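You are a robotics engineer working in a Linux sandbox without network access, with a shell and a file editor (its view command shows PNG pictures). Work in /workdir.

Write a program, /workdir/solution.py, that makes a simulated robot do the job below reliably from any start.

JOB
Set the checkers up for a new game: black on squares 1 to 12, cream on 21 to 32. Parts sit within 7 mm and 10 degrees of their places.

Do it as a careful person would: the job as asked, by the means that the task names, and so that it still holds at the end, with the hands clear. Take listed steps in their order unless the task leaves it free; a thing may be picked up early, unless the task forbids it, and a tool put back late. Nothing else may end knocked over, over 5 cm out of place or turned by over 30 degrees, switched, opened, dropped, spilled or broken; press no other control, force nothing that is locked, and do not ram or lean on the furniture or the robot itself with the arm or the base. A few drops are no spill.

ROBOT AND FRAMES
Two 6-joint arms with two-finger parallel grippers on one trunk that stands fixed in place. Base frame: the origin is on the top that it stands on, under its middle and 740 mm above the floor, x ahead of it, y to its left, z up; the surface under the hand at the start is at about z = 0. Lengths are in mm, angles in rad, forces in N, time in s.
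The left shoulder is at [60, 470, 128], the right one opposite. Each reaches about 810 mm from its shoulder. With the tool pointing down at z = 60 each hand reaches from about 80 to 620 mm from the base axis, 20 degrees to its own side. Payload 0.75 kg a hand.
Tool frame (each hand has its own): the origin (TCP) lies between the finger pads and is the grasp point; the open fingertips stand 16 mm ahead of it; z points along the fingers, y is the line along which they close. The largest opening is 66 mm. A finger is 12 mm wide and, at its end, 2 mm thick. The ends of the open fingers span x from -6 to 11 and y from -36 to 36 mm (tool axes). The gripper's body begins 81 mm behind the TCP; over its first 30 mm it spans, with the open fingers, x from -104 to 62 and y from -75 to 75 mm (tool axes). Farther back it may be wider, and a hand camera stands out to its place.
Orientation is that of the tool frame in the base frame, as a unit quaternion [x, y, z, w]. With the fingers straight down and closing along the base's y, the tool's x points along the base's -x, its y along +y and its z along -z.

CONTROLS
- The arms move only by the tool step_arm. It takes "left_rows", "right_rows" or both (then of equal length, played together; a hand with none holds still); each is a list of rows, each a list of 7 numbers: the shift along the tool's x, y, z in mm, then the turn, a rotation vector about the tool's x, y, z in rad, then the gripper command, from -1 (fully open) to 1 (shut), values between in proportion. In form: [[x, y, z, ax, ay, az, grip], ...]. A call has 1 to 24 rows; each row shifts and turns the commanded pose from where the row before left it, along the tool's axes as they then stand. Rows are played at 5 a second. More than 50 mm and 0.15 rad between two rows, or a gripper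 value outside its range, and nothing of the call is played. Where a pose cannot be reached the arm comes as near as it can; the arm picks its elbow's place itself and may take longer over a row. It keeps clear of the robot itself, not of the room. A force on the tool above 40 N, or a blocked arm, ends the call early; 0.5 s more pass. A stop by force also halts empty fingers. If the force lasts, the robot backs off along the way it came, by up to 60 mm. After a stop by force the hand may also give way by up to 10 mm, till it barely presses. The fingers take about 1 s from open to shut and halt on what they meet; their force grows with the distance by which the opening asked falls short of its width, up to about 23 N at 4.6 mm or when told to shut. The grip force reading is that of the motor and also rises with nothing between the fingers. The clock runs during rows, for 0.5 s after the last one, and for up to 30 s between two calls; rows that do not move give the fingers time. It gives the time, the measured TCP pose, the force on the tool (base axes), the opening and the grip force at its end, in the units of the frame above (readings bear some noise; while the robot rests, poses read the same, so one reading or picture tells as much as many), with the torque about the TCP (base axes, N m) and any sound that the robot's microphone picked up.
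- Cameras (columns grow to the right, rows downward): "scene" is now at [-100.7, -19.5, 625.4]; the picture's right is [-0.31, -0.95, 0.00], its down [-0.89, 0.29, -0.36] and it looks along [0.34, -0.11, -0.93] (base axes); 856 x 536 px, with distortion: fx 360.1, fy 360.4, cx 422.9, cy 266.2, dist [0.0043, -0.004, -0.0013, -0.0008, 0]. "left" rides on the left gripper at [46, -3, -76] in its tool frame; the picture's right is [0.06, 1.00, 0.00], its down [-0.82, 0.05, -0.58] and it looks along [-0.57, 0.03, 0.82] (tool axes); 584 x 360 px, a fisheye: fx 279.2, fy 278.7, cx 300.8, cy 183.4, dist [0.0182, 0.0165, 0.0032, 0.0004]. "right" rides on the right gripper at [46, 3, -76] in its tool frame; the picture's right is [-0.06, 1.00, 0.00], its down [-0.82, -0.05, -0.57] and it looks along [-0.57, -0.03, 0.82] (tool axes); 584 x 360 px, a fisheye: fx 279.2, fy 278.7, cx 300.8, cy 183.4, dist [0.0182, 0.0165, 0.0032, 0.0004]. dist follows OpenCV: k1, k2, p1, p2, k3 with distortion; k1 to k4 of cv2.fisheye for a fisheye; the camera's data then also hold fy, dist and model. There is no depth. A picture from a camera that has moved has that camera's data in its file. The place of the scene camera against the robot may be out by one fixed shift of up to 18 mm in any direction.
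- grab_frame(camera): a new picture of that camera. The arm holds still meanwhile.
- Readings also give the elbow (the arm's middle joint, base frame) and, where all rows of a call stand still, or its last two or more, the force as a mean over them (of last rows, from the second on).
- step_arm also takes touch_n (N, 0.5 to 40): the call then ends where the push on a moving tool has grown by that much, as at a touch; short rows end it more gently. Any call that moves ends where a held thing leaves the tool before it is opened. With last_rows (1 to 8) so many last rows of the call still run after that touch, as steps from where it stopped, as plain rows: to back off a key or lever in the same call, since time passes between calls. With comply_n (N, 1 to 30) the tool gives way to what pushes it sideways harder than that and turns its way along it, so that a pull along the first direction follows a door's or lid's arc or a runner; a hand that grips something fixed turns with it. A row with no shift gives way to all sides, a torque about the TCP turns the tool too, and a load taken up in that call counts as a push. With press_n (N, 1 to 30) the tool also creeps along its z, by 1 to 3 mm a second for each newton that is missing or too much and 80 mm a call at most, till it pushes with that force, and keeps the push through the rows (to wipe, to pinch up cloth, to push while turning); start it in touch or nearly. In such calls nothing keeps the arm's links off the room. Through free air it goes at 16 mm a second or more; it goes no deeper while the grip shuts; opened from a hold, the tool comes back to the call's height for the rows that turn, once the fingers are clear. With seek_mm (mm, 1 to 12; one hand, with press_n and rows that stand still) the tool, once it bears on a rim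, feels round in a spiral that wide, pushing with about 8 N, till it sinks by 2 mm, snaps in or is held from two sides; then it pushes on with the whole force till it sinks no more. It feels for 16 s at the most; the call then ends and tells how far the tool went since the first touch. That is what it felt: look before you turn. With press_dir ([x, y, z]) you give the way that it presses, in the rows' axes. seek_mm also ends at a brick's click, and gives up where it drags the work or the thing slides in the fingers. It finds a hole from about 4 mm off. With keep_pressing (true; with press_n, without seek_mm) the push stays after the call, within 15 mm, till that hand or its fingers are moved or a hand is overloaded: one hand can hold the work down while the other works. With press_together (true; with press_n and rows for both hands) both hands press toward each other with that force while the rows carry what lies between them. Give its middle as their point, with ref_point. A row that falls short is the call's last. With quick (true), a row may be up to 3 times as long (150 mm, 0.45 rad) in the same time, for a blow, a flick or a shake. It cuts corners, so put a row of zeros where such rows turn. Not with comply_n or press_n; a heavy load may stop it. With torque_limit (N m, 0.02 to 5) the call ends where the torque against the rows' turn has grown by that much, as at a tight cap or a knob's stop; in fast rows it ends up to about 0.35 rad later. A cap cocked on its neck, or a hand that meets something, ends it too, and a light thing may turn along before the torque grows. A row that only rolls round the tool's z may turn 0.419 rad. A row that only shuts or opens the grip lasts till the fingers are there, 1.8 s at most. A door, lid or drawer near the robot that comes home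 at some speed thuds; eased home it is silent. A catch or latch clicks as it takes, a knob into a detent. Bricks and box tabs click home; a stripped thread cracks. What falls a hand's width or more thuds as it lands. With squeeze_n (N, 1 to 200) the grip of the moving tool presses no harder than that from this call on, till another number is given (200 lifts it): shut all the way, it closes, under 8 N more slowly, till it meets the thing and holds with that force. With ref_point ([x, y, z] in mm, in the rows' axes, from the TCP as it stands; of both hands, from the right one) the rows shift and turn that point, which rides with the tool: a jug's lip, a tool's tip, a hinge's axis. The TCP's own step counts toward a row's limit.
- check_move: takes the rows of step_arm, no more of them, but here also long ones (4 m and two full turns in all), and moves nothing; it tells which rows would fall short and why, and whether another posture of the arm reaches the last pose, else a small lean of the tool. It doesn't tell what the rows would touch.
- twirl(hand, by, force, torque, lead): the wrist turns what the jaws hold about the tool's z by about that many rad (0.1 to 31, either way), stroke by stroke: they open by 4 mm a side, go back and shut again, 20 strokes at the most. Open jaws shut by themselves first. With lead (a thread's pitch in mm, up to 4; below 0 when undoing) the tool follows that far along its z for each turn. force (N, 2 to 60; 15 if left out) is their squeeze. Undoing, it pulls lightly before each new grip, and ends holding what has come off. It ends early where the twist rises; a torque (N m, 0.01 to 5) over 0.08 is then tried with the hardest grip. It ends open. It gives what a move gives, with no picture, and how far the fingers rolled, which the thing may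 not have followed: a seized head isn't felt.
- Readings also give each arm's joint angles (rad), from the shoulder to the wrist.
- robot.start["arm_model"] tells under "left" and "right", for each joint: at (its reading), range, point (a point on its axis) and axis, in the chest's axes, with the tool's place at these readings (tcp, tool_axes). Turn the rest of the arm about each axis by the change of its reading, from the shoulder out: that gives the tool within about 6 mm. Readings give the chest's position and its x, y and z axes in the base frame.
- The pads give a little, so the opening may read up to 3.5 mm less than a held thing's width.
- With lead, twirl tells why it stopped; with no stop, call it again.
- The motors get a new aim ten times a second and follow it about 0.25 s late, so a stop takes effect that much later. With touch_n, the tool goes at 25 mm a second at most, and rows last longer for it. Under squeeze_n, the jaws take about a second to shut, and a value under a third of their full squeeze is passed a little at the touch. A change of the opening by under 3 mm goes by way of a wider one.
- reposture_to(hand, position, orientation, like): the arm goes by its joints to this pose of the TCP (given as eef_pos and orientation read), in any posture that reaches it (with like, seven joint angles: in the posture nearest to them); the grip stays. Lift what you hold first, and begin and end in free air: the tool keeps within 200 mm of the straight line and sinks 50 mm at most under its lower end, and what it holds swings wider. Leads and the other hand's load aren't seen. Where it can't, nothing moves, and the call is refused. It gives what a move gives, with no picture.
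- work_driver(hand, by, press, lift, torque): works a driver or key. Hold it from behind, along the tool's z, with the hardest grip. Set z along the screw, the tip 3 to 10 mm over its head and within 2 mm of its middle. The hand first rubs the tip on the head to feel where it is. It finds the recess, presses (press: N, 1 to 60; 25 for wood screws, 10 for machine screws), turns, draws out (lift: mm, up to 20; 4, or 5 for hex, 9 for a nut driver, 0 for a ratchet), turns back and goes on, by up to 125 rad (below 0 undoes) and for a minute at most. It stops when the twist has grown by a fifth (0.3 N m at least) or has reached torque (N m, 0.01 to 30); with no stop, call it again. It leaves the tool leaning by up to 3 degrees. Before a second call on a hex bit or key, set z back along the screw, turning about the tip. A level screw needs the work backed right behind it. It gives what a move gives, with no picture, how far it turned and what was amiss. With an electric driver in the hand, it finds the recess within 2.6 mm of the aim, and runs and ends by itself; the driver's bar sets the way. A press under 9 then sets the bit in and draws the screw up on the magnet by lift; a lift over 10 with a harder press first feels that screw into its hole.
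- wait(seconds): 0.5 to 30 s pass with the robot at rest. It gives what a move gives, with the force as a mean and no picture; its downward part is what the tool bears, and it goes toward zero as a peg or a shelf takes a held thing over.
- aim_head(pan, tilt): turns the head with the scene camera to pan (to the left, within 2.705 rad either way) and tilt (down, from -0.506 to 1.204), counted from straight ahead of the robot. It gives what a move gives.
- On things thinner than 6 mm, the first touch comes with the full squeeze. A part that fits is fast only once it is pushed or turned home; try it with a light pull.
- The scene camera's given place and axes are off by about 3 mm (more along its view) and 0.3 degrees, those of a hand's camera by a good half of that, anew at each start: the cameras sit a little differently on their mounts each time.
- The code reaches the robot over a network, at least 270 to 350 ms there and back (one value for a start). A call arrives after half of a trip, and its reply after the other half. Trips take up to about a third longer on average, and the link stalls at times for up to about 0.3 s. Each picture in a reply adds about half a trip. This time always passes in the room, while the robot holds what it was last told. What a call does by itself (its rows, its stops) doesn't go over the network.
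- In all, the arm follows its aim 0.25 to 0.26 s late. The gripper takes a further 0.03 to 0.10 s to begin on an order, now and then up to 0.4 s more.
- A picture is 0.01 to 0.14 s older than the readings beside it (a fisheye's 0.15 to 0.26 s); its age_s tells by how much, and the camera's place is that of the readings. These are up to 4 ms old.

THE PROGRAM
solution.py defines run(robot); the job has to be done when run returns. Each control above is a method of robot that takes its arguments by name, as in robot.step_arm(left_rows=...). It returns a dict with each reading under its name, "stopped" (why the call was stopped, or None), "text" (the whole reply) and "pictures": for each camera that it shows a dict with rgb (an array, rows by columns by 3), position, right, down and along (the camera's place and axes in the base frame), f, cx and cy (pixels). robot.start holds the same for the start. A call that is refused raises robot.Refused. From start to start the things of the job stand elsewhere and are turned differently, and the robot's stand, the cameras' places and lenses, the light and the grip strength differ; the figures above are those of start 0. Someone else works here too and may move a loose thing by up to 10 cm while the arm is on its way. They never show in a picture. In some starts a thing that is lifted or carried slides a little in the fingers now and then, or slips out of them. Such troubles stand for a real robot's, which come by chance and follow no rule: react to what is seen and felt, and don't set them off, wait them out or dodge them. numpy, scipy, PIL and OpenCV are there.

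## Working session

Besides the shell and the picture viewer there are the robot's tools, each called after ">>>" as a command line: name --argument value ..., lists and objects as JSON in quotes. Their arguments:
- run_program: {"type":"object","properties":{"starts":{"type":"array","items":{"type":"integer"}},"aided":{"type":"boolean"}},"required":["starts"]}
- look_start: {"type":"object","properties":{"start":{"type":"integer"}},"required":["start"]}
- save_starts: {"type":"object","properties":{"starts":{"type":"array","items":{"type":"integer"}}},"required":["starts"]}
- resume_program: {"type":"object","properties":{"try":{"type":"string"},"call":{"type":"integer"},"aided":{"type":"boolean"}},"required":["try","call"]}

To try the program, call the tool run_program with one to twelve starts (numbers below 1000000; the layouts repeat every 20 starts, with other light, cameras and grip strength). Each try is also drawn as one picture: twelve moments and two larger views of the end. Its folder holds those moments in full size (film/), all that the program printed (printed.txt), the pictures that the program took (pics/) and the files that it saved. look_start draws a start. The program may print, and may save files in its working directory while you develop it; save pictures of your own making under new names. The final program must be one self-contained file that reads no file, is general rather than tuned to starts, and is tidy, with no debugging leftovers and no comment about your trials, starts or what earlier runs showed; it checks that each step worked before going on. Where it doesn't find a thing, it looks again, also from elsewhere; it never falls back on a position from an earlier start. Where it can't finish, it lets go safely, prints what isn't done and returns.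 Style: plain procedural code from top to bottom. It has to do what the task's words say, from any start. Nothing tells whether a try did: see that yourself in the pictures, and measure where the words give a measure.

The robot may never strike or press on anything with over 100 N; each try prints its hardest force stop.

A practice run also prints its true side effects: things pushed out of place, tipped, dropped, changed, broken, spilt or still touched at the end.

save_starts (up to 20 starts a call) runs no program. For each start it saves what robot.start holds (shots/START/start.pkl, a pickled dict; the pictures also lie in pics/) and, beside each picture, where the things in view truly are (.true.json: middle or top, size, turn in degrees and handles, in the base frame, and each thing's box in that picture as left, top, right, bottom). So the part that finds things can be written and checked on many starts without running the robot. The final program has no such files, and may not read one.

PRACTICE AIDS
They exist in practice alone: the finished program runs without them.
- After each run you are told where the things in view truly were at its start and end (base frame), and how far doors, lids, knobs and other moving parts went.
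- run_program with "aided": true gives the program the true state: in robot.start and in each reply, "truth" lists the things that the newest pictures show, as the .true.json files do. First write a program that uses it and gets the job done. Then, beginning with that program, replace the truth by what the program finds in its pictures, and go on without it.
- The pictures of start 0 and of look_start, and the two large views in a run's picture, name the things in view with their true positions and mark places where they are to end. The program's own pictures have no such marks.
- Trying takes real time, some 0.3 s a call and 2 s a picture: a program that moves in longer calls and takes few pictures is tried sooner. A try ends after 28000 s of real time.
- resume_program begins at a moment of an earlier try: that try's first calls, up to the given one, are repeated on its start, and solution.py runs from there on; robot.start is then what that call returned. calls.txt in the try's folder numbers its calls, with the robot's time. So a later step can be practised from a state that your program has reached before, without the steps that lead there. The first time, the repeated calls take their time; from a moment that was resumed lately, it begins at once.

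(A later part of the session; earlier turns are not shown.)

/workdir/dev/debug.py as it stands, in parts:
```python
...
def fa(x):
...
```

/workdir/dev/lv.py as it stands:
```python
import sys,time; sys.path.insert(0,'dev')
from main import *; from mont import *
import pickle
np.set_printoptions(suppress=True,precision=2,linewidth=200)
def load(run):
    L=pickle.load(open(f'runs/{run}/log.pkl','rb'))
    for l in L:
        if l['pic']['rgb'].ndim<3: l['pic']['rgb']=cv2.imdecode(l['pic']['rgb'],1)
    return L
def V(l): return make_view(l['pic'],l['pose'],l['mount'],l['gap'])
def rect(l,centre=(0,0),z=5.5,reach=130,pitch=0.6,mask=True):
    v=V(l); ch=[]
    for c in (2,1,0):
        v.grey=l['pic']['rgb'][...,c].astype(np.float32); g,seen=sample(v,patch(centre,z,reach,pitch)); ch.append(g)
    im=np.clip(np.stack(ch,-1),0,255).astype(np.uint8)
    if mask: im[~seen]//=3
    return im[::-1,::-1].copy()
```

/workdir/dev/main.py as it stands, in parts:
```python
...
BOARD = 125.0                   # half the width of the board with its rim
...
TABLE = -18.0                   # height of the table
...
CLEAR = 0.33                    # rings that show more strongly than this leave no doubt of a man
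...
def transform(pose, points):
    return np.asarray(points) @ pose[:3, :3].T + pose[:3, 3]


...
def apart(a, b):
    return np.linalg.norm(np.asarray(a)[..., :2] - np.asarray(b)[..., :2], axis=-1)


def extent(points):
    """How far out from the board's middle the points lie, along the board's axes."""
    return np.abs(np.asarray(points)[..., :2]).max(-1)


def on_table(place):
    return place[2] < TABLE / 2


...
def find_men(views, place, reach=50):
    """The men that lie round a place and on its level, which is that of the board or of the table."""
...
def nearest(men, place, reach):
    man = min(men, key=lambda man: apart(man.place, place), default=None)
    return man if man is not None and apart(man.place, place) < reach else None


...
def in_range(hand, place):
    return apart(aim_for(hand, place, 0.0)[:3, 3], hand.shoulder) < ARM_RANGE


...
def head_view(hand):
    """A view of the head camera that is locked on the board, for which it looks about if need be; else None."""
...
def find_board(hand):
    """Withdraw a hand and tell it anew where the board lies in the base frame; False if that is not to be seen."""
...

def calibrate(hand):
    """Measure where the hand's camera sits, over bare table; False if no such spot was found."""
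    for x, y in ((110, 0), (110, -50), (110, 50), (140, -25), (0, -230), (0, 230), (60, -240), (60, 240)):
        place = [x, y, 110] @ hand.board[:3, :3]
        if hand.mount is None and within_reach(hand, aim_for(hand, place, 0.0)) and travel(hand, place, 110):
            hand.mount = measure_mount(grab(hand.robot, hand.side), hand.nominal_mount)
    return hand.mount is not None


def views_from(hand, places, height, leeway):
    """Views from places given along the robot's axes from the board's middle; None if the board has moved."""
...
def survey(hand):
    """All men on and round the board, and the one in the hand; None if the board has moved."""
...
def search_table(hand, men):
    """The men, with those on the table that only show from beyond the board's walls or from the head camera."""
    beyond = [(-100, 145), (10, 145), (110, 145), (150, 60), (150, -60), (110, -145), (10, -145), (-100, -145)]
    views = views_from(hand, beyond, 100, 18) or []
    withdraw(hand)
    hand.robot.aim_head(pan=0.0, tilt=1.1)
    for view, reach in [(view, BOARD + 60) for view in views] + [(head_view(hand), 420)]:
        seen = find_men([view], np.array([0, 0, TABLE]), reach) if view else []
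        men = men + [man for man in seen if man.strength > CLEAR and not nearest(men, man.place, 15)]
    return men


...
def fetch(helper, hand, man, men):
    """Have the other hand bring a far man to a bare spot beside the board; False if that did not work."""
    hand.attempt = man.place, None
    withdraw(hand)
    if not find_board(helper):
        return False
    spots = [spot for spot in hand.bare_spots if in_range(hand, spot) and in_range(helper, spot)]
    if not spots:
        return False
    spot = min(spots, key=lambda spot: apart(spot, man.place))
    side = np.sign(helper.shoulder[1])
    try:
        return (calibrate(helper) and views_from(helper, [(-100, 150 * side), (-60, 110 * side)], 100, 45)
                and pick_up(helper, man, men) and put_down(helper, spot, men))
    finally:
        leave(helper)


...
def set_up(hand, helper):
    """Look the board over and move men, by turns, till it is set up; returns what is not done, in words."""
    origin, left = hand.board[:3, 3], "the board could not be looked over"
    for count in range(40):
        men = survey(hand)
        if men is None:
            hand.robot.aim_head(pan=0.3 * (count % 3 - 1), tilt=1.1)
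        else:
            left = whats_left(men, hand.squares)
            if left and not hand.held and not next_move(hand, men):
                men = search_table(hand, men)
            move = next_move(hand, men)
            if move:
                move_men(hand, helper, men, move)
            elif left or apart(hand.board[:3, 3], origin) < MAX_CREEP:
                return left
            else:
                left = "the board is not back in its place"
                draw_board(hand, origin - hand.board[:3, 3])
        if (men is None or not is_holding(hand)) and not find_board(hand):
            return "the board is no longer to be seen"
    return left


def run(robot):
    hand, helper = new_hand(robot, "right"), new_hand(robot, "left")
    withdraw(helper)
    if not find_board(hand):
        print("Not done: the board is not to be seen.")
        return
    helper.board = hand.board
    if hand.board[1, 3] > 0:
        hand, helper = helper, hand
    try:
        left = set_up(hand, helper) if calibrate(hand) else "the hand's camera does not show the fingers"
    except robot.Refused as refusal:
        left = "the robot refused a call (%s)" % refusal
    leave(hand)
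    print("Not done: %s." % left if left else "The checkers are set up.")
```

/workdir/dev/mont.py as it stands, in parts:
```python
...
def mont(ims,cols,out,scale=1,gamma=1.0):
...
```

View /workdir/pics/a.png

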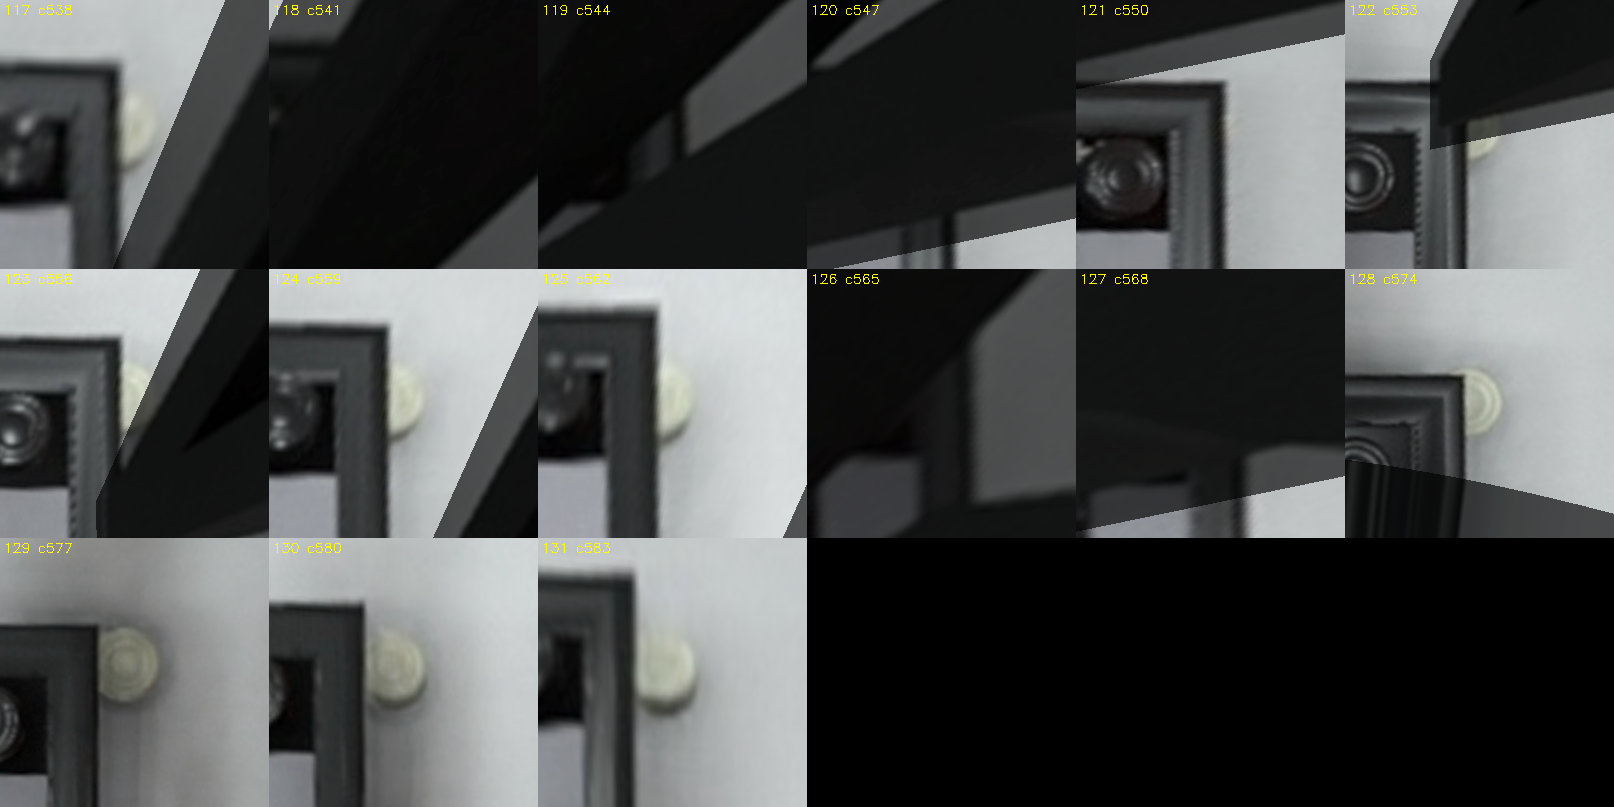

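```bash
cd /workdir && sed -n 981,1001p runs/048_start237/trace.txt | cut -c1-200; sed -n 1024,1029p runs/048_start237/trace.txt | cut -c1-150; ls runs/048_start237/pics | grep -E "^(69|70|71|72|73).*png" | tr '\n' ' '
```

```text
640 > fetch   c(37.7,312.1,-18|0.53,0.22)
641   drive [0. 0. 0.] -> at [  80.4 -225.3  212.5] tip 210.7 lag [-2.8 -1.7 -4.1] tilt [-2.3  2.6] gap 66.0 push -1.6 
642   drive [0. 0. 0.] -> at [  80.5 -225.3  212.6] tip 210.8 lag [-2.7 -1.7 -4. ] tilt [-2.3  2.6] gap 66.0 push -1.3 
643   drive [0. 0. 0.] -> at [ 74.2 602.9 214.1] tip 213.4 lag [-2.2  0.2 -2.9] tilt [-0.1 -1.1] gap 65.9 push 0.0 
644   drive [0. 0. 0.] -> at [ 74.2 602.9 214.1] tip 213.4 lag [-2.2  0.2 -2.9] tilt [-0.1 -1.1] gap 65.9 push 0.0 
645    find_board  = True
646   !! check left hand would fall short: row 10, 11, 12, 13, 14 (row 10: the arm is stretched; short by 27.0 mm and 0.0 rad; no clear posture reaches the last pose from here)
647   !! check left hand would fall short: row 10, 11, 12, 13, 14, 15 (row 10: the arm is stretched; short by 32.0 mm and 0.0 rad; no clear posture reaches the last pose from here)
648   !! check left hand would fall short: row 10, 11, 12, 13 (row 10: the arm is stretched; short by 22.0 mm and 0.0 rad; no clear posture reaches the last pose from here)
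649   !! check left hand would fall short: row 9, 10, 11, 12, 13, 14 (row 9: the arm is stretched; short by 12.0 mm and 0.0 rad; no clear posture reaches the last pose from here)
650   !! check left hand would fall short: row 10, 11, 12, 13, 14, 15, 16, 17, 18 (row 10: the arm is stretched; short by 30.0 mm and 0.0 rad; no clear posture reaches the last pose from here)
652   drive [ -92.8 -411.7 -107. ] -> at [  1.9 231.9 113.4] tip 113.1 lag [-1.7  1.9  3.4] tilt [ 0.2 -0.5] gap 65.9 push -2.4 
653    measure_mount  = None
654   !! check left hand would fall short: row 2, 3, 4, 5, 6, 7, 8, 9, 10 (row 2: the arm is stretched; short by 13.0 mm and 0.0 rad; no clear posture reaches the last pose from here)
656   drive [60. 10.  0.] -> at [ 62.4 239.6 112.8] tip 112.5 lag [-1.3  0.6  2.8] tilt [ 0.3 -0.3] gap 65.9 push -1.7 
657    measure_mount  = None
657    calibrate  = False
658   drive [-0.2  0.4 20. ] -> at [ 62.5 239.6 121.5] tip 120.7 lag [-1.1  0.2 -8.5] tilt [ 0.6 -1.2] gap 65.9 push -0.4 
659   drive [0. 0. 0.] -> at [ 62.5 239.6 121.8] tip 121.0 lag [-1.1  0.2 -8.2] tilt [ 0.6 -1.2] gap 65.9 push 0.3 
660   drive [ 33.  401.3  87. ] -> at [101.2 640.7 210. ] tip 209.2 lag [-1.5  0.6 -7. ] tilt [-0.9 -1.1] gap 65.9 push -3.6 
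660 < fetch  = False
691   look #152  n 252 at [-75.8 -53.2  83.9] tip 83.8 dshift [-0.5 -0.4  0.2] twist [ 1.1  2.4 -1.2]
691   find_men [0. 0. 0.] = [c(-97.5,-66.3,0|0.80,0.54) c(-95.8,44.5,0|0.79,0.48) c(-70.0,-93.7,0|0.78,0.49) c(-41.1,42.6,0|0.77,0.48) c(-70.0,16.9,0|
691    find_on_edge 1 = []
691   find_men [  0.   0. -18.] = [b(9.5,200.1,-18|0.67,0.00)]
691   bare 170,-100 170,-50 170,0 170,50 170,100 100,170 50,170 -50,170 -100,170 -50,-170 -0,-170
691 < survey  = [c(-97.5,-66.3,0|0.80,0.54) c(-95.8,44.5,0|0.79,0.48) c(-70.0,-93.7,0|0.78,0.49) c(-41.1,42.6,0|0.77,0.48) c(-70.0,16.9,0|0.76,0.47) c
691_scene.png 696_scene.png 704_left.png 708_left.png 715_scene.png 718_right.png 721_right.png 724_right.png 727_right.png 730_right.png 733_right.png 736_right.png 739_right.png 
```

View /workdir/runs/048_start237/film.png

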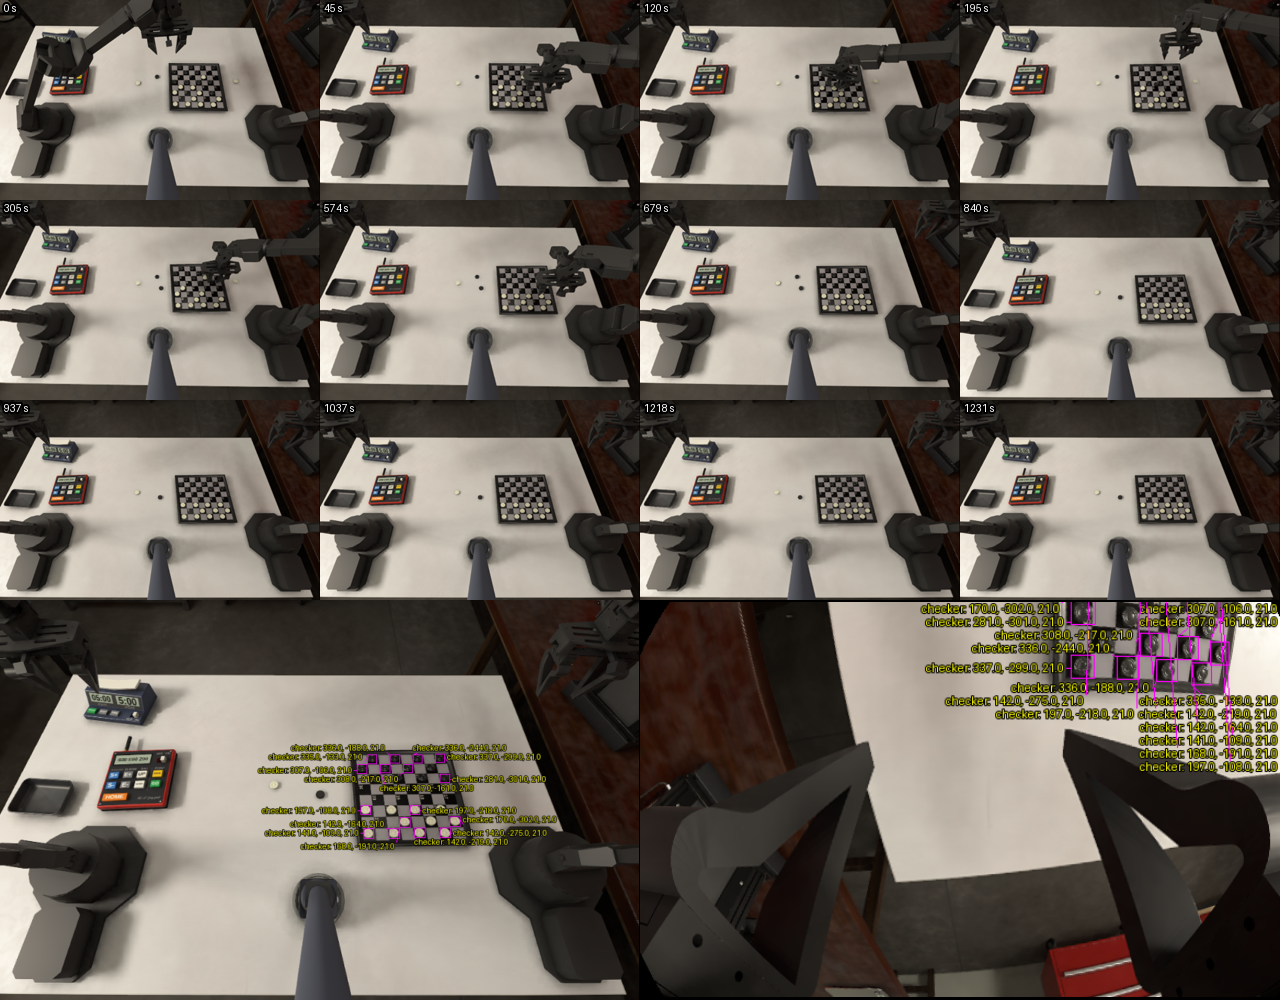

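```bash
cd /workdir && python - <<'E'
exec(open('dev/lv.py').read())
mont([cv2.imread('runs/048_start237/pics/%s_left.png'%n) for n in (704,708)],2,'pics/a.png',1.2,0.8)
E
grep -h "measure_mount" runs/0[34]*/trace.txt | awk '{print ($NF=="None")?"none":"ok"}' | sort | uniq -c; for f in runs/0[34]*/trace.txt; do awk '/measure_mount/{n++} /calibrate/{print n; exit}' $f; done | sort | uniq -c
```

```text
     25 none
     83 ok
     69 1
      4 2
      4 4
```

View /workdir/pics/a.png

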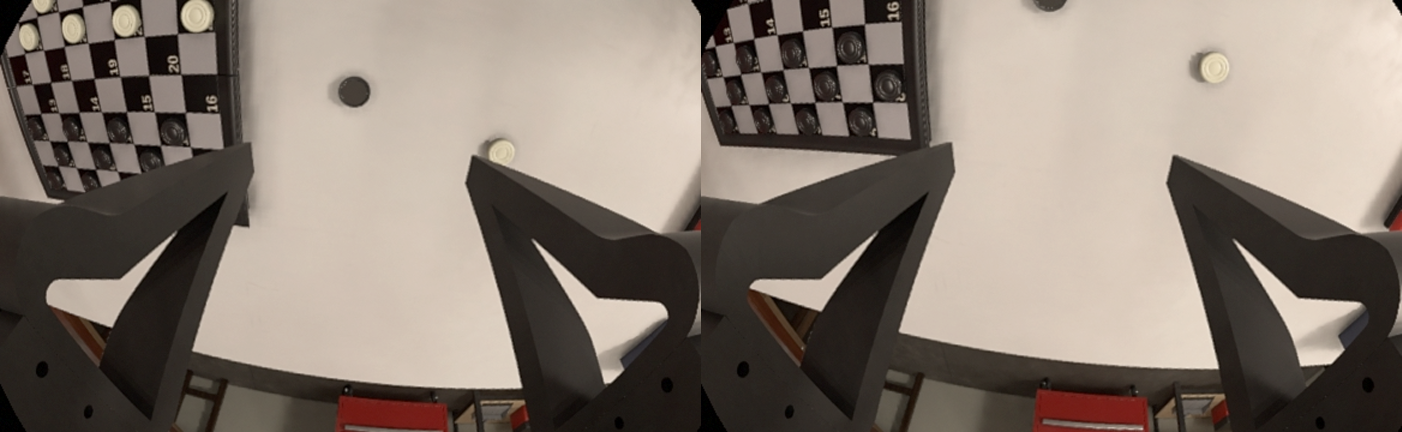

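```bash
cd /workdir && for f in runs/0[34]*/trace.txt; do awk -v f=$f '/measure_mount/{n++} /calibrate/{if(n>1)print f, n; exit}' $f; done; python - <<'E'
s=open('dev/main.py').read()
def rep(a,b):
    global s
    assert s.count(a)==1,(a,s.count(a))
    s=s.replace(a,b)
rep('''    """Measure where the hand's camera sits, over bare table; False if no such spot was found."""
    for x, y in ((110, 0), (110, -50), (110, 50), (140, -25), (0, -230), (0, 230), (60, -240), (60, 240)):
''','''    """Measure where the hand's camera sits, over bare table; with no such spot, its given place has to do."""
    beyond = [(110, 0), (110, -50), (110, 50), (140, -25), (140, 25)]
    beside = [(x, side * y) for x, y in ((100, 230), (0, 280), (70, 300)) for side in (1, -1)]
    for x, y in beyond + beside:
''')
rep('''    return hand.mount is not None
''','''    if hand.mount is None:
        hand.mount = hand.nominal_mount
''')
rep('''        return (calibrate(helper) and views_from(helper, [(-100, 150 * side), (-60, 110 * side)], 100, 45)
''','''        calibrate(helper)
        return (views_from(helper, [(-100, 150 * side), (-60, 110 * side)], 100, 45)
''')
rep('''        left = set_up(hand, helper) if calibrate(hand) else "the hand's camera does not show the fingers"
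''','''        calibrate(hand)
        left = set_up(hand, helper)
''')
rep('''    for view, reach in [(view, BOARD + 60) for view in views] + [(head_view(hand), 420)]:
        seen = find_men([view], np.array([0, 0, TABLE]), reach) if view else []
        men = men + [man for man in seen if man.strength > CLEAR and not nearest(men, man.place, 15)]
    return men
''','''    sightings = [man for man in men if on_table(man.place)]
    for view, reach in [(view, BOARD + 60) for view in views] + [(head_view(hand), 420)]:
        seen = find_men([view], np.array([0, 0, TABLE]), reach) if view else []
        sightings += [man for man in seen if man.strength > CLEAR]
    men = [man for man in men if not on_table(man.place)]
    for man in sorted(sightings, key=lambda man: -man.strength):
        if not nearest(men, man.place, 15):
            men.append(man)
    return men
''')
open('dev/main.py','w').write(s)
E
```

```text
runs/031_start115/trace.txt 2
runs/032_start115/trace.txt 2
runs/033_start115/trace.txt 2
runs/034_start120/trace.txt 2
runs/034_start128/trace.txt 4
runs/034_start142/trace.txt 4
runs/046_start221/trace.txt 4
runs/047_start221/trace.txt 4
```

```bash
cd /workdir && ls runs/034_start128/pics/*_right.png runs/034_start142/pics/*_right.png | grep -E "/0[012]" | tr '\n' ' '; python - <<'E'
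exec(open('dev/lv.py').read())
import glob
ims=[]
for r in ('034_start128','034_start142','046_start221'):
    fs=sorted(glob.glob('runs/%s/pics/*_right.png'%r))[1:5]
    ims+=[cv2.imread(f) for f in fs]
print(len(ims))
mont(ims,4,'pics/a.png',0.8,0.8)
E
```

```text
runs/034_start128/pics/000_right.png runs/034_start128/pics/010_right.png runs/034_start128/pics/013_right.png runs/034_start128/pics/016_right.png runs/034_start128/pics/020_right.png runs/034_start128/pics/026_right.png runs/034_start142/pics/000_right.png runs/034_start142/pics/010_right.png runs/034_start142/pics/013_right.png runs/034_start142/pics/016_right.png runs/034_start142/pics/020_right.png runs/034_start142/pics/026_right.png 12
```

View /workdir/pics/a.png

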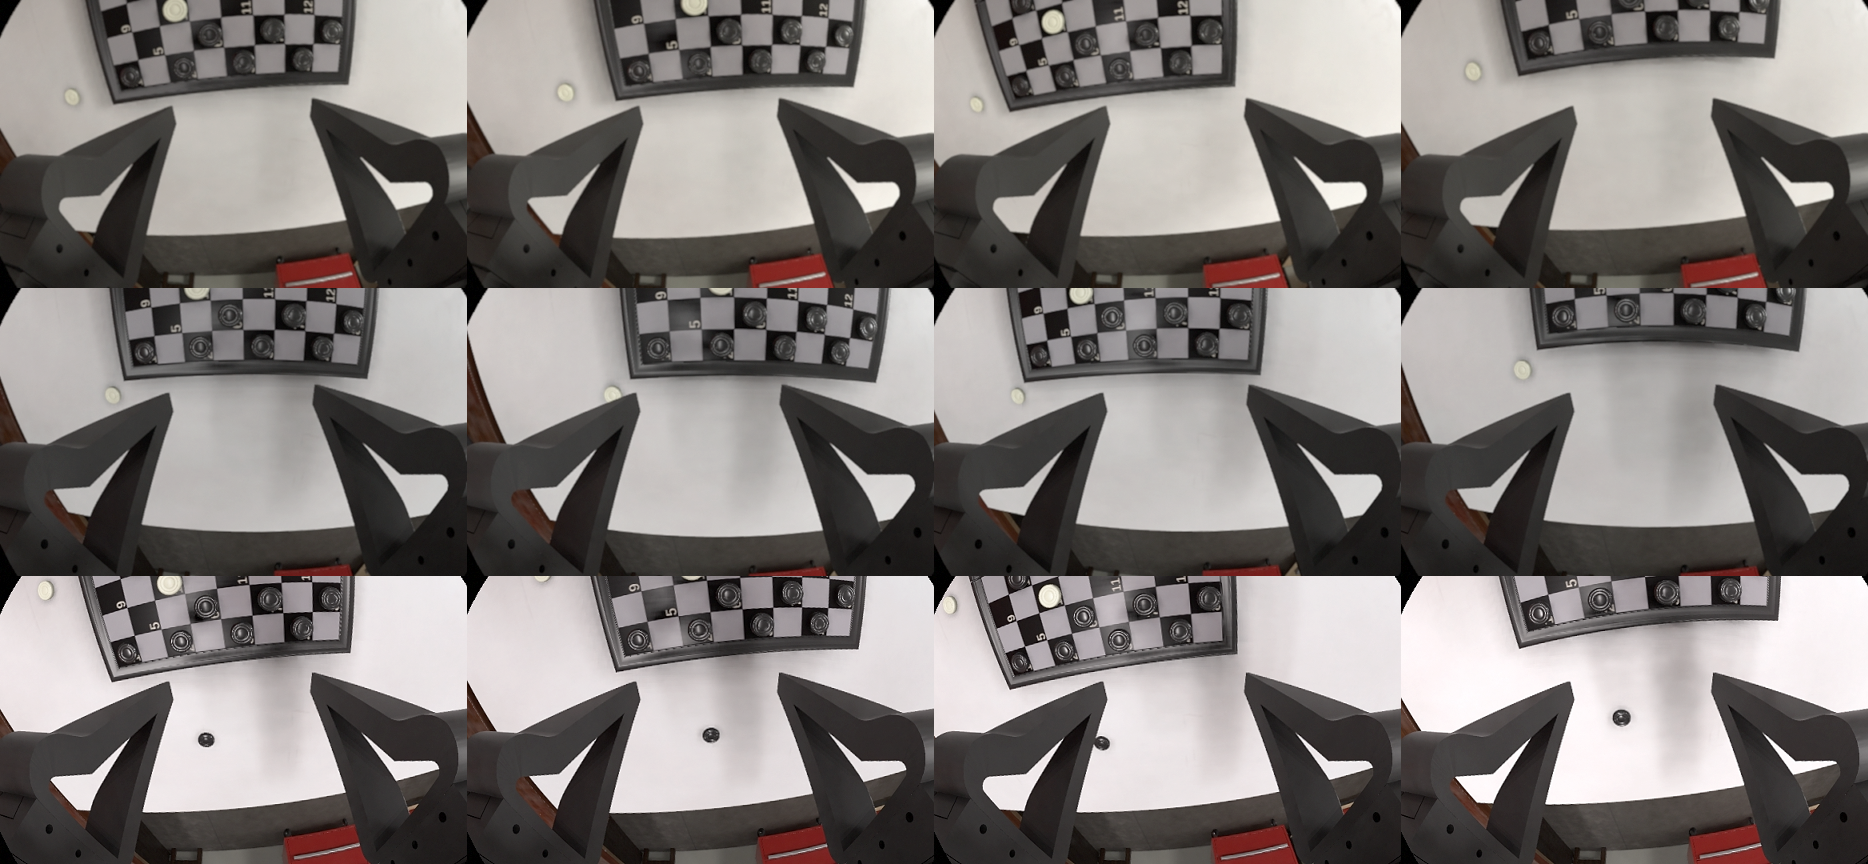

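```bash
cd /workdir && sed -i 's/    beyond = \[(110, 0), (110, -50), (110, 50), (140, -25), (140, 25)\]/    beyond = [(135, -25), (135, 25), (110, 0), (110, -50), (160, -25)]/' dev/main.py && diff dev/main_v6.py dev/main.py; cat dev/exp15.py; cat > dev/exp19.py <<'E'

# the nearest cream spare counts as lost, so the other one has to be found and brought
_set_up=set_up
def set_up(hand,helper):
    men=survey(hand)
    men=search_table(hand,men); find_board(hand)
    creams=sorted([m for m in men if on_table(m.place) and m.colour=='cream'],key=lambda m:2-m.strength+max(0,BOARD+20-extent(m.place))/20+(not in_range(hand,m.place)))
    print('table',fa([m for m in men if on_table(m.place)]))
    lost=transform(hand.board,creams[0].place)
    global find_men
    real=find_men
    def fake(views,place,reach=50):
        return [m for m in real(views,place,reach) if not (on_table(m.place) and apart(transform(hand.board,m.place),lost)<28)]
    find_men=fake
    return _set_up(hand,helper)
E
cat dev/main.py dev/debug.py dev/exp19.py > solution.py
```

```text
41a42
> DRAW_PUSH = 8.0                 # in N; how hard the fingers bear on the board to draw it
242,243c243,247
< def recount(view):
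<     """The shift by whole squares at which most of the grid's edges show; none where that is doubtful."""
---
> def recount(view, may_turn):
>     """The pose, off by whole squares, at which most of the grid's edges show; no change where that is doubtful.
> 
>     An odd number of squares swaps dark and light, and a quarter turn swaps them back.
>     """
246,248c250,252
<     def support(shift):
<         (light, dark), seen = sample(view, np.array([points + 1.5 * normals, points - 1.5 * normals]) + shift)
<         return np.where(light > 1.1 * dark + 2, 1, -1)[seen.all(0)].sum() - 4 * shift.any()
---
>     def support(pose):
>         (light, dark), seen = sample(view, transform(pose, [points + 1.5 * normals, points - 1.5 * normals]))
>         return np.where(light > 1.1 * dark + 2, 1, -1)[seen.all(0)].sum() - 4 * pose[:3, 3].any()
250,251c254,255
<     shifts = [SQUARE * np.array([i, j, 0]) for i in range(-2, 3) for j in range(-2, 3) if (i + j) % 2 == 0]
<     return max(shifts, key=support)
---
>     steps = [(i, j) for i in range(-2, 3) for j in range(-2, 3) if may_turn or (i + j) % 2 == 0]
>     return max((frame(turn((i + j) % 2 * np.pi / 2), [i * SQUARE, j * SQUARE, 0]) for i, j in steps), key=support)
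255c259,262
<     """Correct the view's pose by the grid, if that shows within reach and max_yaw degrees of its expected place."""
---
>     """Correct the view's pose by the grid, if that shows within reach and max_yaw degrees of its expected place.
> 
>     With a max_yaw of 45 the board may lie turned any way.
>     """
259c266
<     view.pose[:3, 3] -= recount(view)
---
>     view.pose = np.linalg.inv(recount(view, max_yaw >= 45)) @ view.pose
594c601
< def head_view(robot):
---
> def head_view(hand):
596c603
<     guess = frame(np.eye(3), [300, 0, -TABLE])
---
>     ahead = frame(np.eye(3) if hand.board is None else hand.board[:3, :3], [300, 0, -TABLE])
599,602c606,609
<             robot.aim_head(pan=head[0], tilt=head[1])
<         picture = grab(robot, "scene")
<         view = make_view(picture, np.linalg.inv(guess) @ camera_pose(picture))
<         if lock_on(view, 450, 90, 2000):
---
>             hand.robot.aim_head(pan=head[0], tilt=head[1])
>         picture = grab(hand.robot, "scene")
>         view = make_view(picture, np.linalg.inv(ahead) @ camera_pose(picture))
>         if lock_on(view, 450, 45, 2000):
610c617
<     view = head_view(hand.robot)
---
>     view = head_view(hand)
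619,620c626,629
<     """Measure where the hand's camera sits, over bare table; False if no such spot was found."""
<     for x, y in ((110, 0), (110, -50), (110, 50), (140, -25), (0, -230), (0, 230), (60, -240), (60, 240)):
---
>     """Measure where the hand's camera sits, over bare table; with no such spot, its given place has to do."""
>     beyond = [(135, -25), (135, 25), (110, 0), (110, -50), (160, -25)]
>     beside = [(x, side * y) for x, y in ((100, 230), (0, 280), (70, 300)) for side in (1, -1)]
>     for x, y in beyond + beside:
624c633,634
<     return hand.mount is not None
---
>     if hand.mount is None:
>         hand.mount = hand.nominal_mount
690c700,701
<     for view, reach in [(view, BOARD + 60) for view in views] + [(head_view(hand.robot), 420)]:
---
>     sightings = [man for man in men if on_table(man.place)]
>     for view, reach in [(view, BOARD + 60) for view in views] + [(head_view(hand), 420)]:
692c703,707
<         men = men + [man for man in seen if man.strength > CLEAR and not nearest(men, man.place, 15)]
---
>         sightings += [man for man in seen if man.strength > CLEAR]
>     men = [man for man in men if not on_table(man.place)]
>     for man in sorted(sightings, key=lambda man: -man.strength):
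>         if not nearest(men, man.place, 15):
>             men.append(man)
903c918,919
<         return (calibrate(helper) and views_from(helper, [(-100, 150 * side), (-60, 110 * side)], 100, 45)
---
>         calibrate(helper)
>         return (views_from(helper, [(-100, 150 * side), (-60, 110 * side)], 100, 45)
955c971,973
<             nudge(hand, [0, 0, -10], 2)
---
>             for _ in range(6):
>                 if hand.push < DRAW_PUSH:
>                     nudge(hand, [0, 0, -2], 2)
963c981
<     for _ in range(40):
---
>     for count in range(40):
965c983,985
<         if men is not None:
---
>         if men is None:
>             hand.robot.aim_head(pan=0.3 * (count % 3 - 1), tilt=1.1)
>         else:
987a1008
>     helper.board = hand.board
989d1009
<         helper.board = hand.board
992c1012,1013
<         left = set_up(hand, helper) if calibrate(hand) else "the hand's camera does not show the fingers"
---
>         calibrate(hand)
>         left = set_up(hand, helper)

# pretend that the spare in the open does not exist, so the one by the wall must be found
_fm2=find_men
def find_men(views,place,reach=50):
    r=_fm2(views,place,reach)
    if on_table(place) and reach>50:
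        r=[m for m in r if extent(m.place)<BOARD+32 and (reach!=260)]
    return r
```

>>> run_program --starts '[237,56,221,227,222,235]'

```text
start 237: the program ran to its end; ended at 725 s after 546 calls; force stops 0; side effects: none; picture: runs/049_start237/film.png
truly, at the start (base frame, mm): checker middle [351.0, -262.0, 21.0], turned 4.0 degrees; checker middle [351.0, -206.0, 21.0], turned -68.0 degrees; checker middle [351.0, -151.0, 21.0], turned -33.0 degrees; checker middle [351.0, -95.0, 21.0], turned -170.0 degrees; checker middle [323.0, -179.0, 21.0], turned -28.0 degrees; checker middle [323.0, -123.0, 21.0], turned 18.0 degrees; checker middle [324.0, -68.0, 21.0], turned 91.0 degrees; checker middle [156.0, -234.0, 21.0], turned 104.0 degrees; checker middle [157.0, -179.0, 21.0], turned -132.0 degrees; checker middle [158.0, -123.0, 21.0], turned -86.0 degrees; checker middle [158.0, -68.0, 21.0], turned -5.0 degrees; checker middle [184.0, -262.0, 21.0], turned -61.0 degrees; checker middle [184.0, -151.0, 21.0], turned -107.0 degrees; checker middle [212.0, -179.0, 21.0], turned -17.0 degrees; checker middle [214.0, -68.0, 21.0], turned -79.0 degrees; checker middle [270.0, -234.0, 21.0], turned -128.0 degrees
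truly, at the end (base frame, mm): checker middle [347.0, -286.0, 21.0], turned 3.0 degrees; checker middle [348.0, -231.0, 21.0], turned -69.0 degrees; checker middle [350.0, -175.0, 21.0], turned -34.0 degrees; checker middle [352.0, -120.0, 21.0], turned -172.0 degrees; checker middle [321.0, -202.0, 21.0], turned -29.0 degrees; checker middle [323.0, -147.0, 21.0], turned 16.0 degrees; checker middle [325.0, -92.0, 21.0], turned 90.0 degrees; checker middle [153.0, -253.0, 21.0], turned 102.0 degrees; checker middle [156.0, -198.0, 21.0], turned -133.0 degrees; checker middle [158.0, -142.0, 21.0], turned -87.0 degrees; checker middle [159.0, -87.0, 21.0], turned -7.0 degrees; checker middle [179.0, -281.0, 21.0], turned -63.0 degrees; checker middle [183.0, -171.0, 21.0], turned -108.0 degrees; checker middle [210.0, -199.0, 21.0], turned -18.0 degrees; checker middle [215.0, -88.0, 21.0], turned -81.0 degrees; checker middle [291.0, -286.0, 21.0], turned -39.0 degrees
table [c(33.0,-196.2,-18|0.75,0.52) b(54.4,181.5,-18|0.65,0.32) c(16.8,273.5,-18|0.50,0.18)]
The checkers are set up.
calls 546 surveys 5 picks 10 fails 0 cpu 81

start 56: the program ran to its end; ended at 634 s after 470 calls; force stops 0; side effects: none; picture: runs/049_start56/film.png
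truly, at the start (base frame, mm): checker middle [451.0, -262.0, 21.0], turned 4.0 degrees; checker middle [451.0, -206.0, 21.0], turned -68.0 degrees; checker middle [451.0, -151.0, 21.0], turned -33.0 degrees; checker middle [451.0, -96.0, 21.0], turned -170.0 degrees; checker middle [423.0, -179.0, 21.0], turned -28.0 degrees; checker middle [423.0, -123.0, 21.0], turned 18.0 degrees; checker middle [424.0, -68.0, 21.0], turned 91.0 degrees; checker middle [256.0, -234.0, 21.0], turned 104.0 degrees; checker middle [257.0, -179.0, 21.0], turned -132.0 degrees; checker middle [258.0, -123.0, 21.0], turned -86.0 degrees; checker middle [258.0, -68.0, 21.0], turned -5.0 degrees; checker middle [284.0, -262.0, 21.0], turned -61.0 degrees; checker middle [284.0, -151.0, 21.0], turned -107.0 degrees; checker middle [312.0, -179.0, 21.0], turned -17.0 degrees; checker middle [314.0, -68.0, 21.0], turned -79.0 degrees; checker middle [370.0, -234.0, 21.0], turned -128.0 degrees
truly, at the end (base frame, mm): checker middle [452.0, -260.0, 21.0], turned 5.0 degrees; checker middle [451.0, -204.0, 21.0], turned -67.0 degrees; checker middle [451.0, -149.0, 21.0], turned -32.0 degrees; checker middle [450.0, -94.0, 21.0], turned -169.0 degrees; checker middle [423.0, -177.0, 21.0], turned -27.0 degrees; checker middle [422.0, -122.0, 21.0], turned 19.0 degrees; checker middle [422.0, -66.0, 21.0], turned 92.0 degrees; checker middle [257.0, -235.0, 21.0], turned 105.0 degrees; checker middle [257.0, -179.0, 21.0], turned -131.0 degrees; checker middle [257.0, -124.0, 21.0], turned -85.0 degrees; checker middle [256.0, -69.0, 21.0], turned -4.0 degrees; checker middle [284.0, -262.0, 21.0], turned -60.0 degrees; checker middle [283.0, -151.0, 21.0], turned -106.0 degrees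; checker middle [312.0, -179.0, 21.0], turned -16.0 degrees; checker middle [312.0, -68.0, 21.0], turned -78.0 degrees; checker middle [396.0, -263.0, 21.0], turned -37.0 degrees
table [c(113.1,-139.1,-18|0.77,0.49) b(-16.7,226.1,-18|0.67,0.46) c(-154.9,86.3,-18|0.47,0.18)]
The checkers are set up.
calls 470 surveys 4 picks 9 fails 0 cpu 65

start 221: the program ran to its end; ended at 776 s after 604 calls; force stops 0; side effects: none; picture: runs/049_start221/film.png
truly, at the start (base frame, mm): checker middle [351.0, -262.0, 21.0], turned 4.0 degrees; checker middle [351.0, -206.0, 21.0], turned -68.0 degrees; checker middle [351.0, -151.0, 21.0], turned -33.0 degrees; checker middle [351.0, -95.0, 21.0], turned -170.0 degrees; checker middle [323.0, -179.0, 21.0], turned -28.0 degrees; checker middle [323.0, -123.0, 21.0], turned 18.0 degrees; checker middle [324.0, -68.0, 21.0], turned 91.0 degrees; checker middle [156.0, -234.0, 21.0], turned 104.0 degrees; checker middle [157.0, -179.0, 21.0], turned -132.0 degrees; checker middle [158.0, -123.0, 21.0], turned -86.0 degrees; checker middle [158.0, -68.0, 21.0], turned -5.0 degrees; checker middle [184.0, -262.0, 21.0], turned -61.0 degrees; checker middle [184.0, -151.0, 21.0], turned -107.0 degrees; checker middle [212.0, -179.0, 21.0], turned -17.0 degrees; checker middle [214.0, -68.0, 21.0], turned -79.0 degrees; checker middle [270.0, -234.0, 21.0], turned -128.0 degrees
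truly, at the end (base frame, mm): checker middle [344.0, -269.0, 21.0], turned 6.0 degrees; checker middle [342.0, -214.0, 21.0], turned -66.0 degrees; checker middle [342.0, -158.0, 21.0], turned -31.0 degrees; checker middle [340.0, -103.0, 21.0], turned -169.0 degrees; checker middle [314.0, -187.0, 21.0], turned -26.0 degrees; checker middle [313.0, -131.0, 21.0], turned 19.0 degrees; checker middle [312.0, -76.0, 21.0], turned 93.0 degrees; checker middle [149.0, -246.0, 21.0], turned 105.0 degrees; checker middle [149.0, -191.0, 21.0], turned -130.0 degrees; checker middle [148.0, -136.0, 21.0], turned -84.0 degrees; checker middle [146.0, -80.0, 21.0], turned -4.0 degrees; checker middle [177.0, -273.0, 21.0], turned -60.0 degrees; checker middle [174.0, -163.0, 21.0], turned -105.0 degrees; checker middle [203.0, -189.0, 21.0], turned -15.0 degrees; checker middle [202.0, -79.0, 21.0], turned -78.0 degrees; checker middle [288.0, -272.0, 21.0], turned -35.0 degrees
table [c(6.7,-181.6,-18|0.79,0.53) c(-127.6,286.6,-18|0.54,0.11) b(224.6,-40.0,-18|0.50,0.10)]
The checkers are set up.
calls 604 surveys 6 picks 11 fails 1 cpu 87

start 227: the program ran to its end; ended at 559 s after 433 calls; force stops 0; side effects: none; picture: runs/049_start227/film.png
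truly, at the start (base frame, mm): checker middle [351.0, -312.0, 21.0], turned 4.0 degrees; checker middle [351.0, -256.0, 21.0], turned -68.0 degrees; checker middle [352.0, -201.0, 21.0], turned -33.0 degrees; checker middle [351.0, -145.0, 21.0], turned -170.0 degrees; checker middle [323.0, -228.0, 21.0], turned -28.0 degrees; checker middle [323.0, -173.0, 21.0], turned 18.0 degrees; checker middle [324.0, -118.0, 21.0], turned 91.0 degrees; checker middle [156.0, -284.0, 21.0], turned 104.0 degrees; checker middle [157.0, -228.0, 21.0], turned -132.0 degrees; checker middle [158.0, -173.0, 21.0], turned -86.0 degrees; checker middle [158.0, -118.0, 21.0], turned -5.0 degrees; checker middle [184.0, -312.0, 21.0], turned -61.0 degrees; checker middle [184.0, -201.0, 21.0], turned -107.0 degrees; checker middle [212.0, -228.0, 21.0], turned -17.0 degrees; checker middle [214.0, -118.0, 21.0], turned -79.0 degrees; checker middle [270.0, -284.0, 21.0], turned -128.0 degrees
truly, at the end (base frame, mm): checker middle [350.0, -321.0, 21.0], turned 3.0 degrees; checker middle [351.0, -265.0, 21.0], turned -69.0 degrees; checker middle [353.0, -210.0, 21.0], turned -34.0 degrees; checker middle [354.0, -155.0, 21.0], turned -171.0 degrees; checker middle [325.0, -237.0, 21.0], turned -29.0 degrees; checker middle [326.0, -182.0, 21.0], turned 17.0 degrees; checker middle [328.0, -126.0, 21.0], turned 90.0 degrees; checker middle [156.0, -289.0, 21.0], turned 103.0 degrees; checker middle [159.0, -233.0, 21.0], turned -133.0 degrees; checker middle [160.0, -178.0, 21.0], turned -87.0 degrees; checker middle [162.0, -122.0, 21.0], turned -7.0 degrees; checker middle [183.0, -317.0, 21.0], turned -63.0 degrees; checker middle [186.0, -206.0, 21.0], turned -108.0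 degrees; checker middle [214.0, -234.0, 21.0], turned -18.0 degrees; checker middle [218.0, -124.0, 21.0], turned -80.0 degrees; checker middle [294.0, -321.0, 21.0], turned -39.0 degrees
table [c(35.3,-189.6,-18|0.87,0.65) c(99.3,170.4,-18|0.86,0.60) b(-29.0,291.4,-18|0.34,0.40)]
The checkers are set up.
calls 433 surveys 4 picks 9 fails 0 cpu 57

start 222: the program ran to its end; ended at 614 s after 461 calls; force stops 0; side effects: none; picture: runs/049_start222/film.png
truly, at the start (base frame, mm): checker middle [401.0, -262.0, 21.0], turned 4.0 degrees; checker middle [401.0, -206.0, 21.0], turned -68.0 degrees; checker middle [401.0, -151.0, 21.0], turned -33.0 degrees; checker middle [401.0, -96.0, 21.0], turned -170.0 degrees; checker middle [373.0, -179.0, 21.0], turned -28.0 degrees; checker middle [373.0, -123.0, 21.0], turned 18.0 degrees; checker middle [374.0, -68.0, 21.0], turned 91.0 degrees; checker middle [206.0, -234.0, 21.0], turned 104.0 degrees; checker middle [207.0, -179.0, 21.0], turned -132.0 degrees; checker middle [208.0, -123.0, 21.0], turned -86.0 degrees; checker middle [208.0, -68.0, 21.0], turned -5.0 degrees; checker middle [234.0, -262.0, 21.0], turned -61.0 degrees; checker middle [234.0, -151.0, 21.0], turned -107.0 degrees; checker middle [262.0, -179.0, 21.0], turned -17.0 degrees; checker middle [264.0, -68.0, 21.0], turned -79.0 degrees; checker middle [320.0, -234.0, 21.0], turned -128.0 degrees
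truly, at the end (base frame, mm): checker middle [404.0, -255.0, 21.0], turned 5.0 degrees; checker middle [403.0, -200.0, 21.0], turned -67.0 degrees; checker middle [404.0, -145.0, 21.0], turned -32.0 degrees; checker middle [403.0, -89.0, 21.0], turned -170.0 degrees; checker middle [376.0, -173.0, 21.0], turned -27.0 degrees; checker middle [375.0, -117.0, 21.0], turned 18.0 degrees; checker middle [375.0, -62.0, 21.0], turned 92.0 degrees; checker middle [209.0, -229.0, 21.0], turned 104.0 degrees; checker middle [210.0, -174.0, 21.0], turned -131.0 degrees; checker middle [210.0, -118.0, 21.0], turned -85.0 degrees; checker middle [209.0, -63.0, 21.0], turned -5.0 degrees; checker middle [237.0, -257.0, 21.0], turned -61.0 degrees; checker middle [236.0, -146.0, 21.0], turned -106.0 degrees; checker middle [265.0, -173.0, 21.0], turned -16.0 degrees; checker middle [266.0, -62.0, 21.0], turned -79.0 degrees; checker middle [348.0, -256.0, 21.0], turned -37.0 degrees
table [c(145.3,-155.3,-18|0.82,0.60) c(-162.8,62.6,-18|0.54,0.44) b(-104.8,321.5,-18|0.44,0.07)]
The checkers are set up.
calls 461 surveys 4 picks 9 fails 0 cpu 69

start 235: the program ran to its end; ended at 529 s after 427 calls; force stops 0; side effects: none; picture: runs/049_start235/film.png
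truly, at the start (base frame, mm): checker middle [351.0, -262.0, 21.0], turned 4.0 degrees; checker middle [351.0, -206.0, 21.0], turned -68.0 degrees; checker middle [351.0, -151.0, 21.0], turned -33.0 degrees; checker middle [351.0, -95.0, 21.0], turned -170.0 degrees; checker middle [323.0, -179.0, 21.0], turned -28.0 degrees; checker middle [323.0, -123.0, 21.0], turned 18.0 degrees; checker middle [324.0, -68.0, 21.0], turned 91.0 degrees; checker middle [156.0, -234.0, 21.0], turned 104.0 degrees; checker middle [157.0, -179.0, 21.0], turned -132.0 degrees; checker middle [158.0, -123.0, 21.0], turned -86.0 degrees; checker middle [158.0, -68.0, 21.0], turned -5.0 degrees; checker middle [184.0, -262.0, 21.0], turned -61.0 degrees; checker middle [184.0, -151.0, 21.0], turned -107.0 degrees; checker middle [212.0, -179.0, 21.0], turned -17.0 degrees; checker middle [214.0, -68.0, 21.0], turned -79.0 degrees; checker middle [270.0, -234.0, 21.0], turned -128.0 degrees
truly, at the end (base frame, mm): checker middle [355.0, -256.0, 21.0], turned 5.0 degrees; checker middle [355.0, -201.0, 21.0], turned -67.0 degrees; checker middle [355.0, -145.0, 21.0], turned -32.0 degrees; checker middle [354.0, -90.0, 21.0], turned -170.0 degrees; checker middle [327.0, -173.0, 21.0], turned -27.0 degrees; checker middle [327.0, -118.0, 21.0], turned 18.0 degrees; checker middle [327.0, -62.0, 21.0], turned 92.0 degrees; checker middle [160.0, -230.0, 21.0], turned 104.0 degrees; checker middle [161.0, -174.0, 21.0], turned -131.0 degrees; checker middle [161.0, -119.0, 21.0], turned -85.0 degrees; checker middle [161.0, -63.0, 21.0], turned -5.0 degrees; checker middle [188.0, -257.0, 21.0], turned -61.0 degrees; checker middle [187.0, -146.0, 21.0], turned -106.0 degrees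; checker middle [216.0, -174.0, 21.0], turned -16.0 degrees; checker middle [217.0, -63.0, 21.0], turned -79.0 degrees; checker middle [301.0, -259.0, 21.0], turned -38.0 degrees
table [c(46.7,-163.1,-18|0.86,0.63) c(98.9,172.7,-18|0.82,0.58) b(165.5,-57.5,-18|0.64,0.57)]
The checkers are set up.
calls 427 surveys 4 picks 9 fails 0 cpu 58
```

```bash
cd /workdir && python dev/verify.py 049; python - <<'E'
s=open('dev/main.py').read()
a='''    """Look the board over and move men, by turns, till it is set up; returns what is not done, in words."""
'''
b='''    """Look the board over and move men, by turns, till it is set up; returns what is not done, in words.

    If the hand does not find the board where the head showed it, the head looks again from another angle.
    """
'''
assert s.count(a)==1
open('dev/main.py','w').write(s.replace(a,b))
E
cp dev/main.py dev/main_v7.py; cp dev/main.py solution.py; python -m py_compile solution.py; awk 'length>120' solution.py | wc -l; python -m pyflakes solution.py 2>&1 | head; sed -n '960,1025p' solution.py
```

```text
049_start221 views 8 men 24 wrong [] max from print 3.4, from lattice 3.4 min face 0.26 board moved 12 mm 1.4 deg surveys 9
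049_start222 views 8 men 24 wrong [] max from print 3.4, from lattice 4.1 min face 0.27 board moved 6 mm 0.4 deg surveys 6
049_start227 views 8 men 24 wrong [] max from print 3.4, from lattice 3.0 min face 0.26 board moved 5 mm -1.3 deg surveys 5
049_start235 views 8 men 24 wrong [] max from print 3.5, from lattice 2.9 min face 0.25 board moved 6 mm 0.4 deg surveys 5
049_start237 views 8 men 24 wrong [] max from print 3.4, from lattice 2.8 min face 0.25 board moved 22 mm -1.6 deg surveys 8
049_start56 views 8 men 24 wrong [] max from print 3.5, from lattice 5.0 min face 0.28 board moved 1 mm 0.9 deg surveys 6
0
python3.13: No module named pyflakes
        if not move or on_table(move[0].place):
            return


def draw_board(hand, way):
    """Draw the board a short stretch along a way in the base frame, with the shut fingers on its bare middle."""
    middle = np.zeros(3)
    if travel(hand, middle, 60) and look(hand):
        hand.asked_gap = 0
        if travel(hand, middle, TRAVEL_HEIGHT) and descend(hand, middle, TIP_HEIGHT, 0.0):
            nudge(hand, [0, 0, -12], 1, touch_n=4)
            for _ in range(6):
                if hand.push < DRAW_PUSH:
                    nudge(hand, [0, 0, -2], 2)
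            nudge(hand, 25 * way / np.linalg.norm(way) @ hand.board[:3, :3], 2)
    lift_off(hand)


def set_up(hand, helper):
    """Look the board over and move men, by turns, till it is set up; returns what is not done, in words.

    If the hand does not find the board where the head showed it, the head looks again from another angle.
    """
    origin, left = hand.board[:3, 3], "the board could not be looked over"
    for count in range(40):
        men = survey(hand)
        if men is None:
            hand.robot.aim_head(pan=0.3 * (count % 3 - 1), tilt=1.1)
        else:
            left = whats_left(men, hand.squares)
            if left and not hand.held and not next_move(hand, men):
                men = search_table(hand, men)
            move = next_move(hand, men)
            if move:
                move_men(hand, helper, men, move)
            elif left or apart(hand.board[:3, 3], origin) < MAX_CREEP:
                return left
            else:
                left = "the board is not back in its place"
                draw_board(hand, origin - hand.board[:3, 3])
        if (men is None or not is_holding(hand)) and not find_board(hand):
            return "the board is no longer to be seen"
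    return left


def run(robot):
    hand, helper = new_hand(robot, "right"), new_hand(robot, "left")
    withdraw(helper)
    if not find_board(hand):
        print("Not done: the board is not to be seen.")
        return
    helper.board = hand.board
    if hand.board[1, 3] > 0:
        hand, helper = helper, hand
    try:
        calibrate(hand)
        left = set_up(hand, helper)
    except robot.Refused as refusal:
        left = "the robot refused a call (%s)" % refusal
    leave(hand)
    print("Not done: %s." % left if left else "The checkers are set up.")
```

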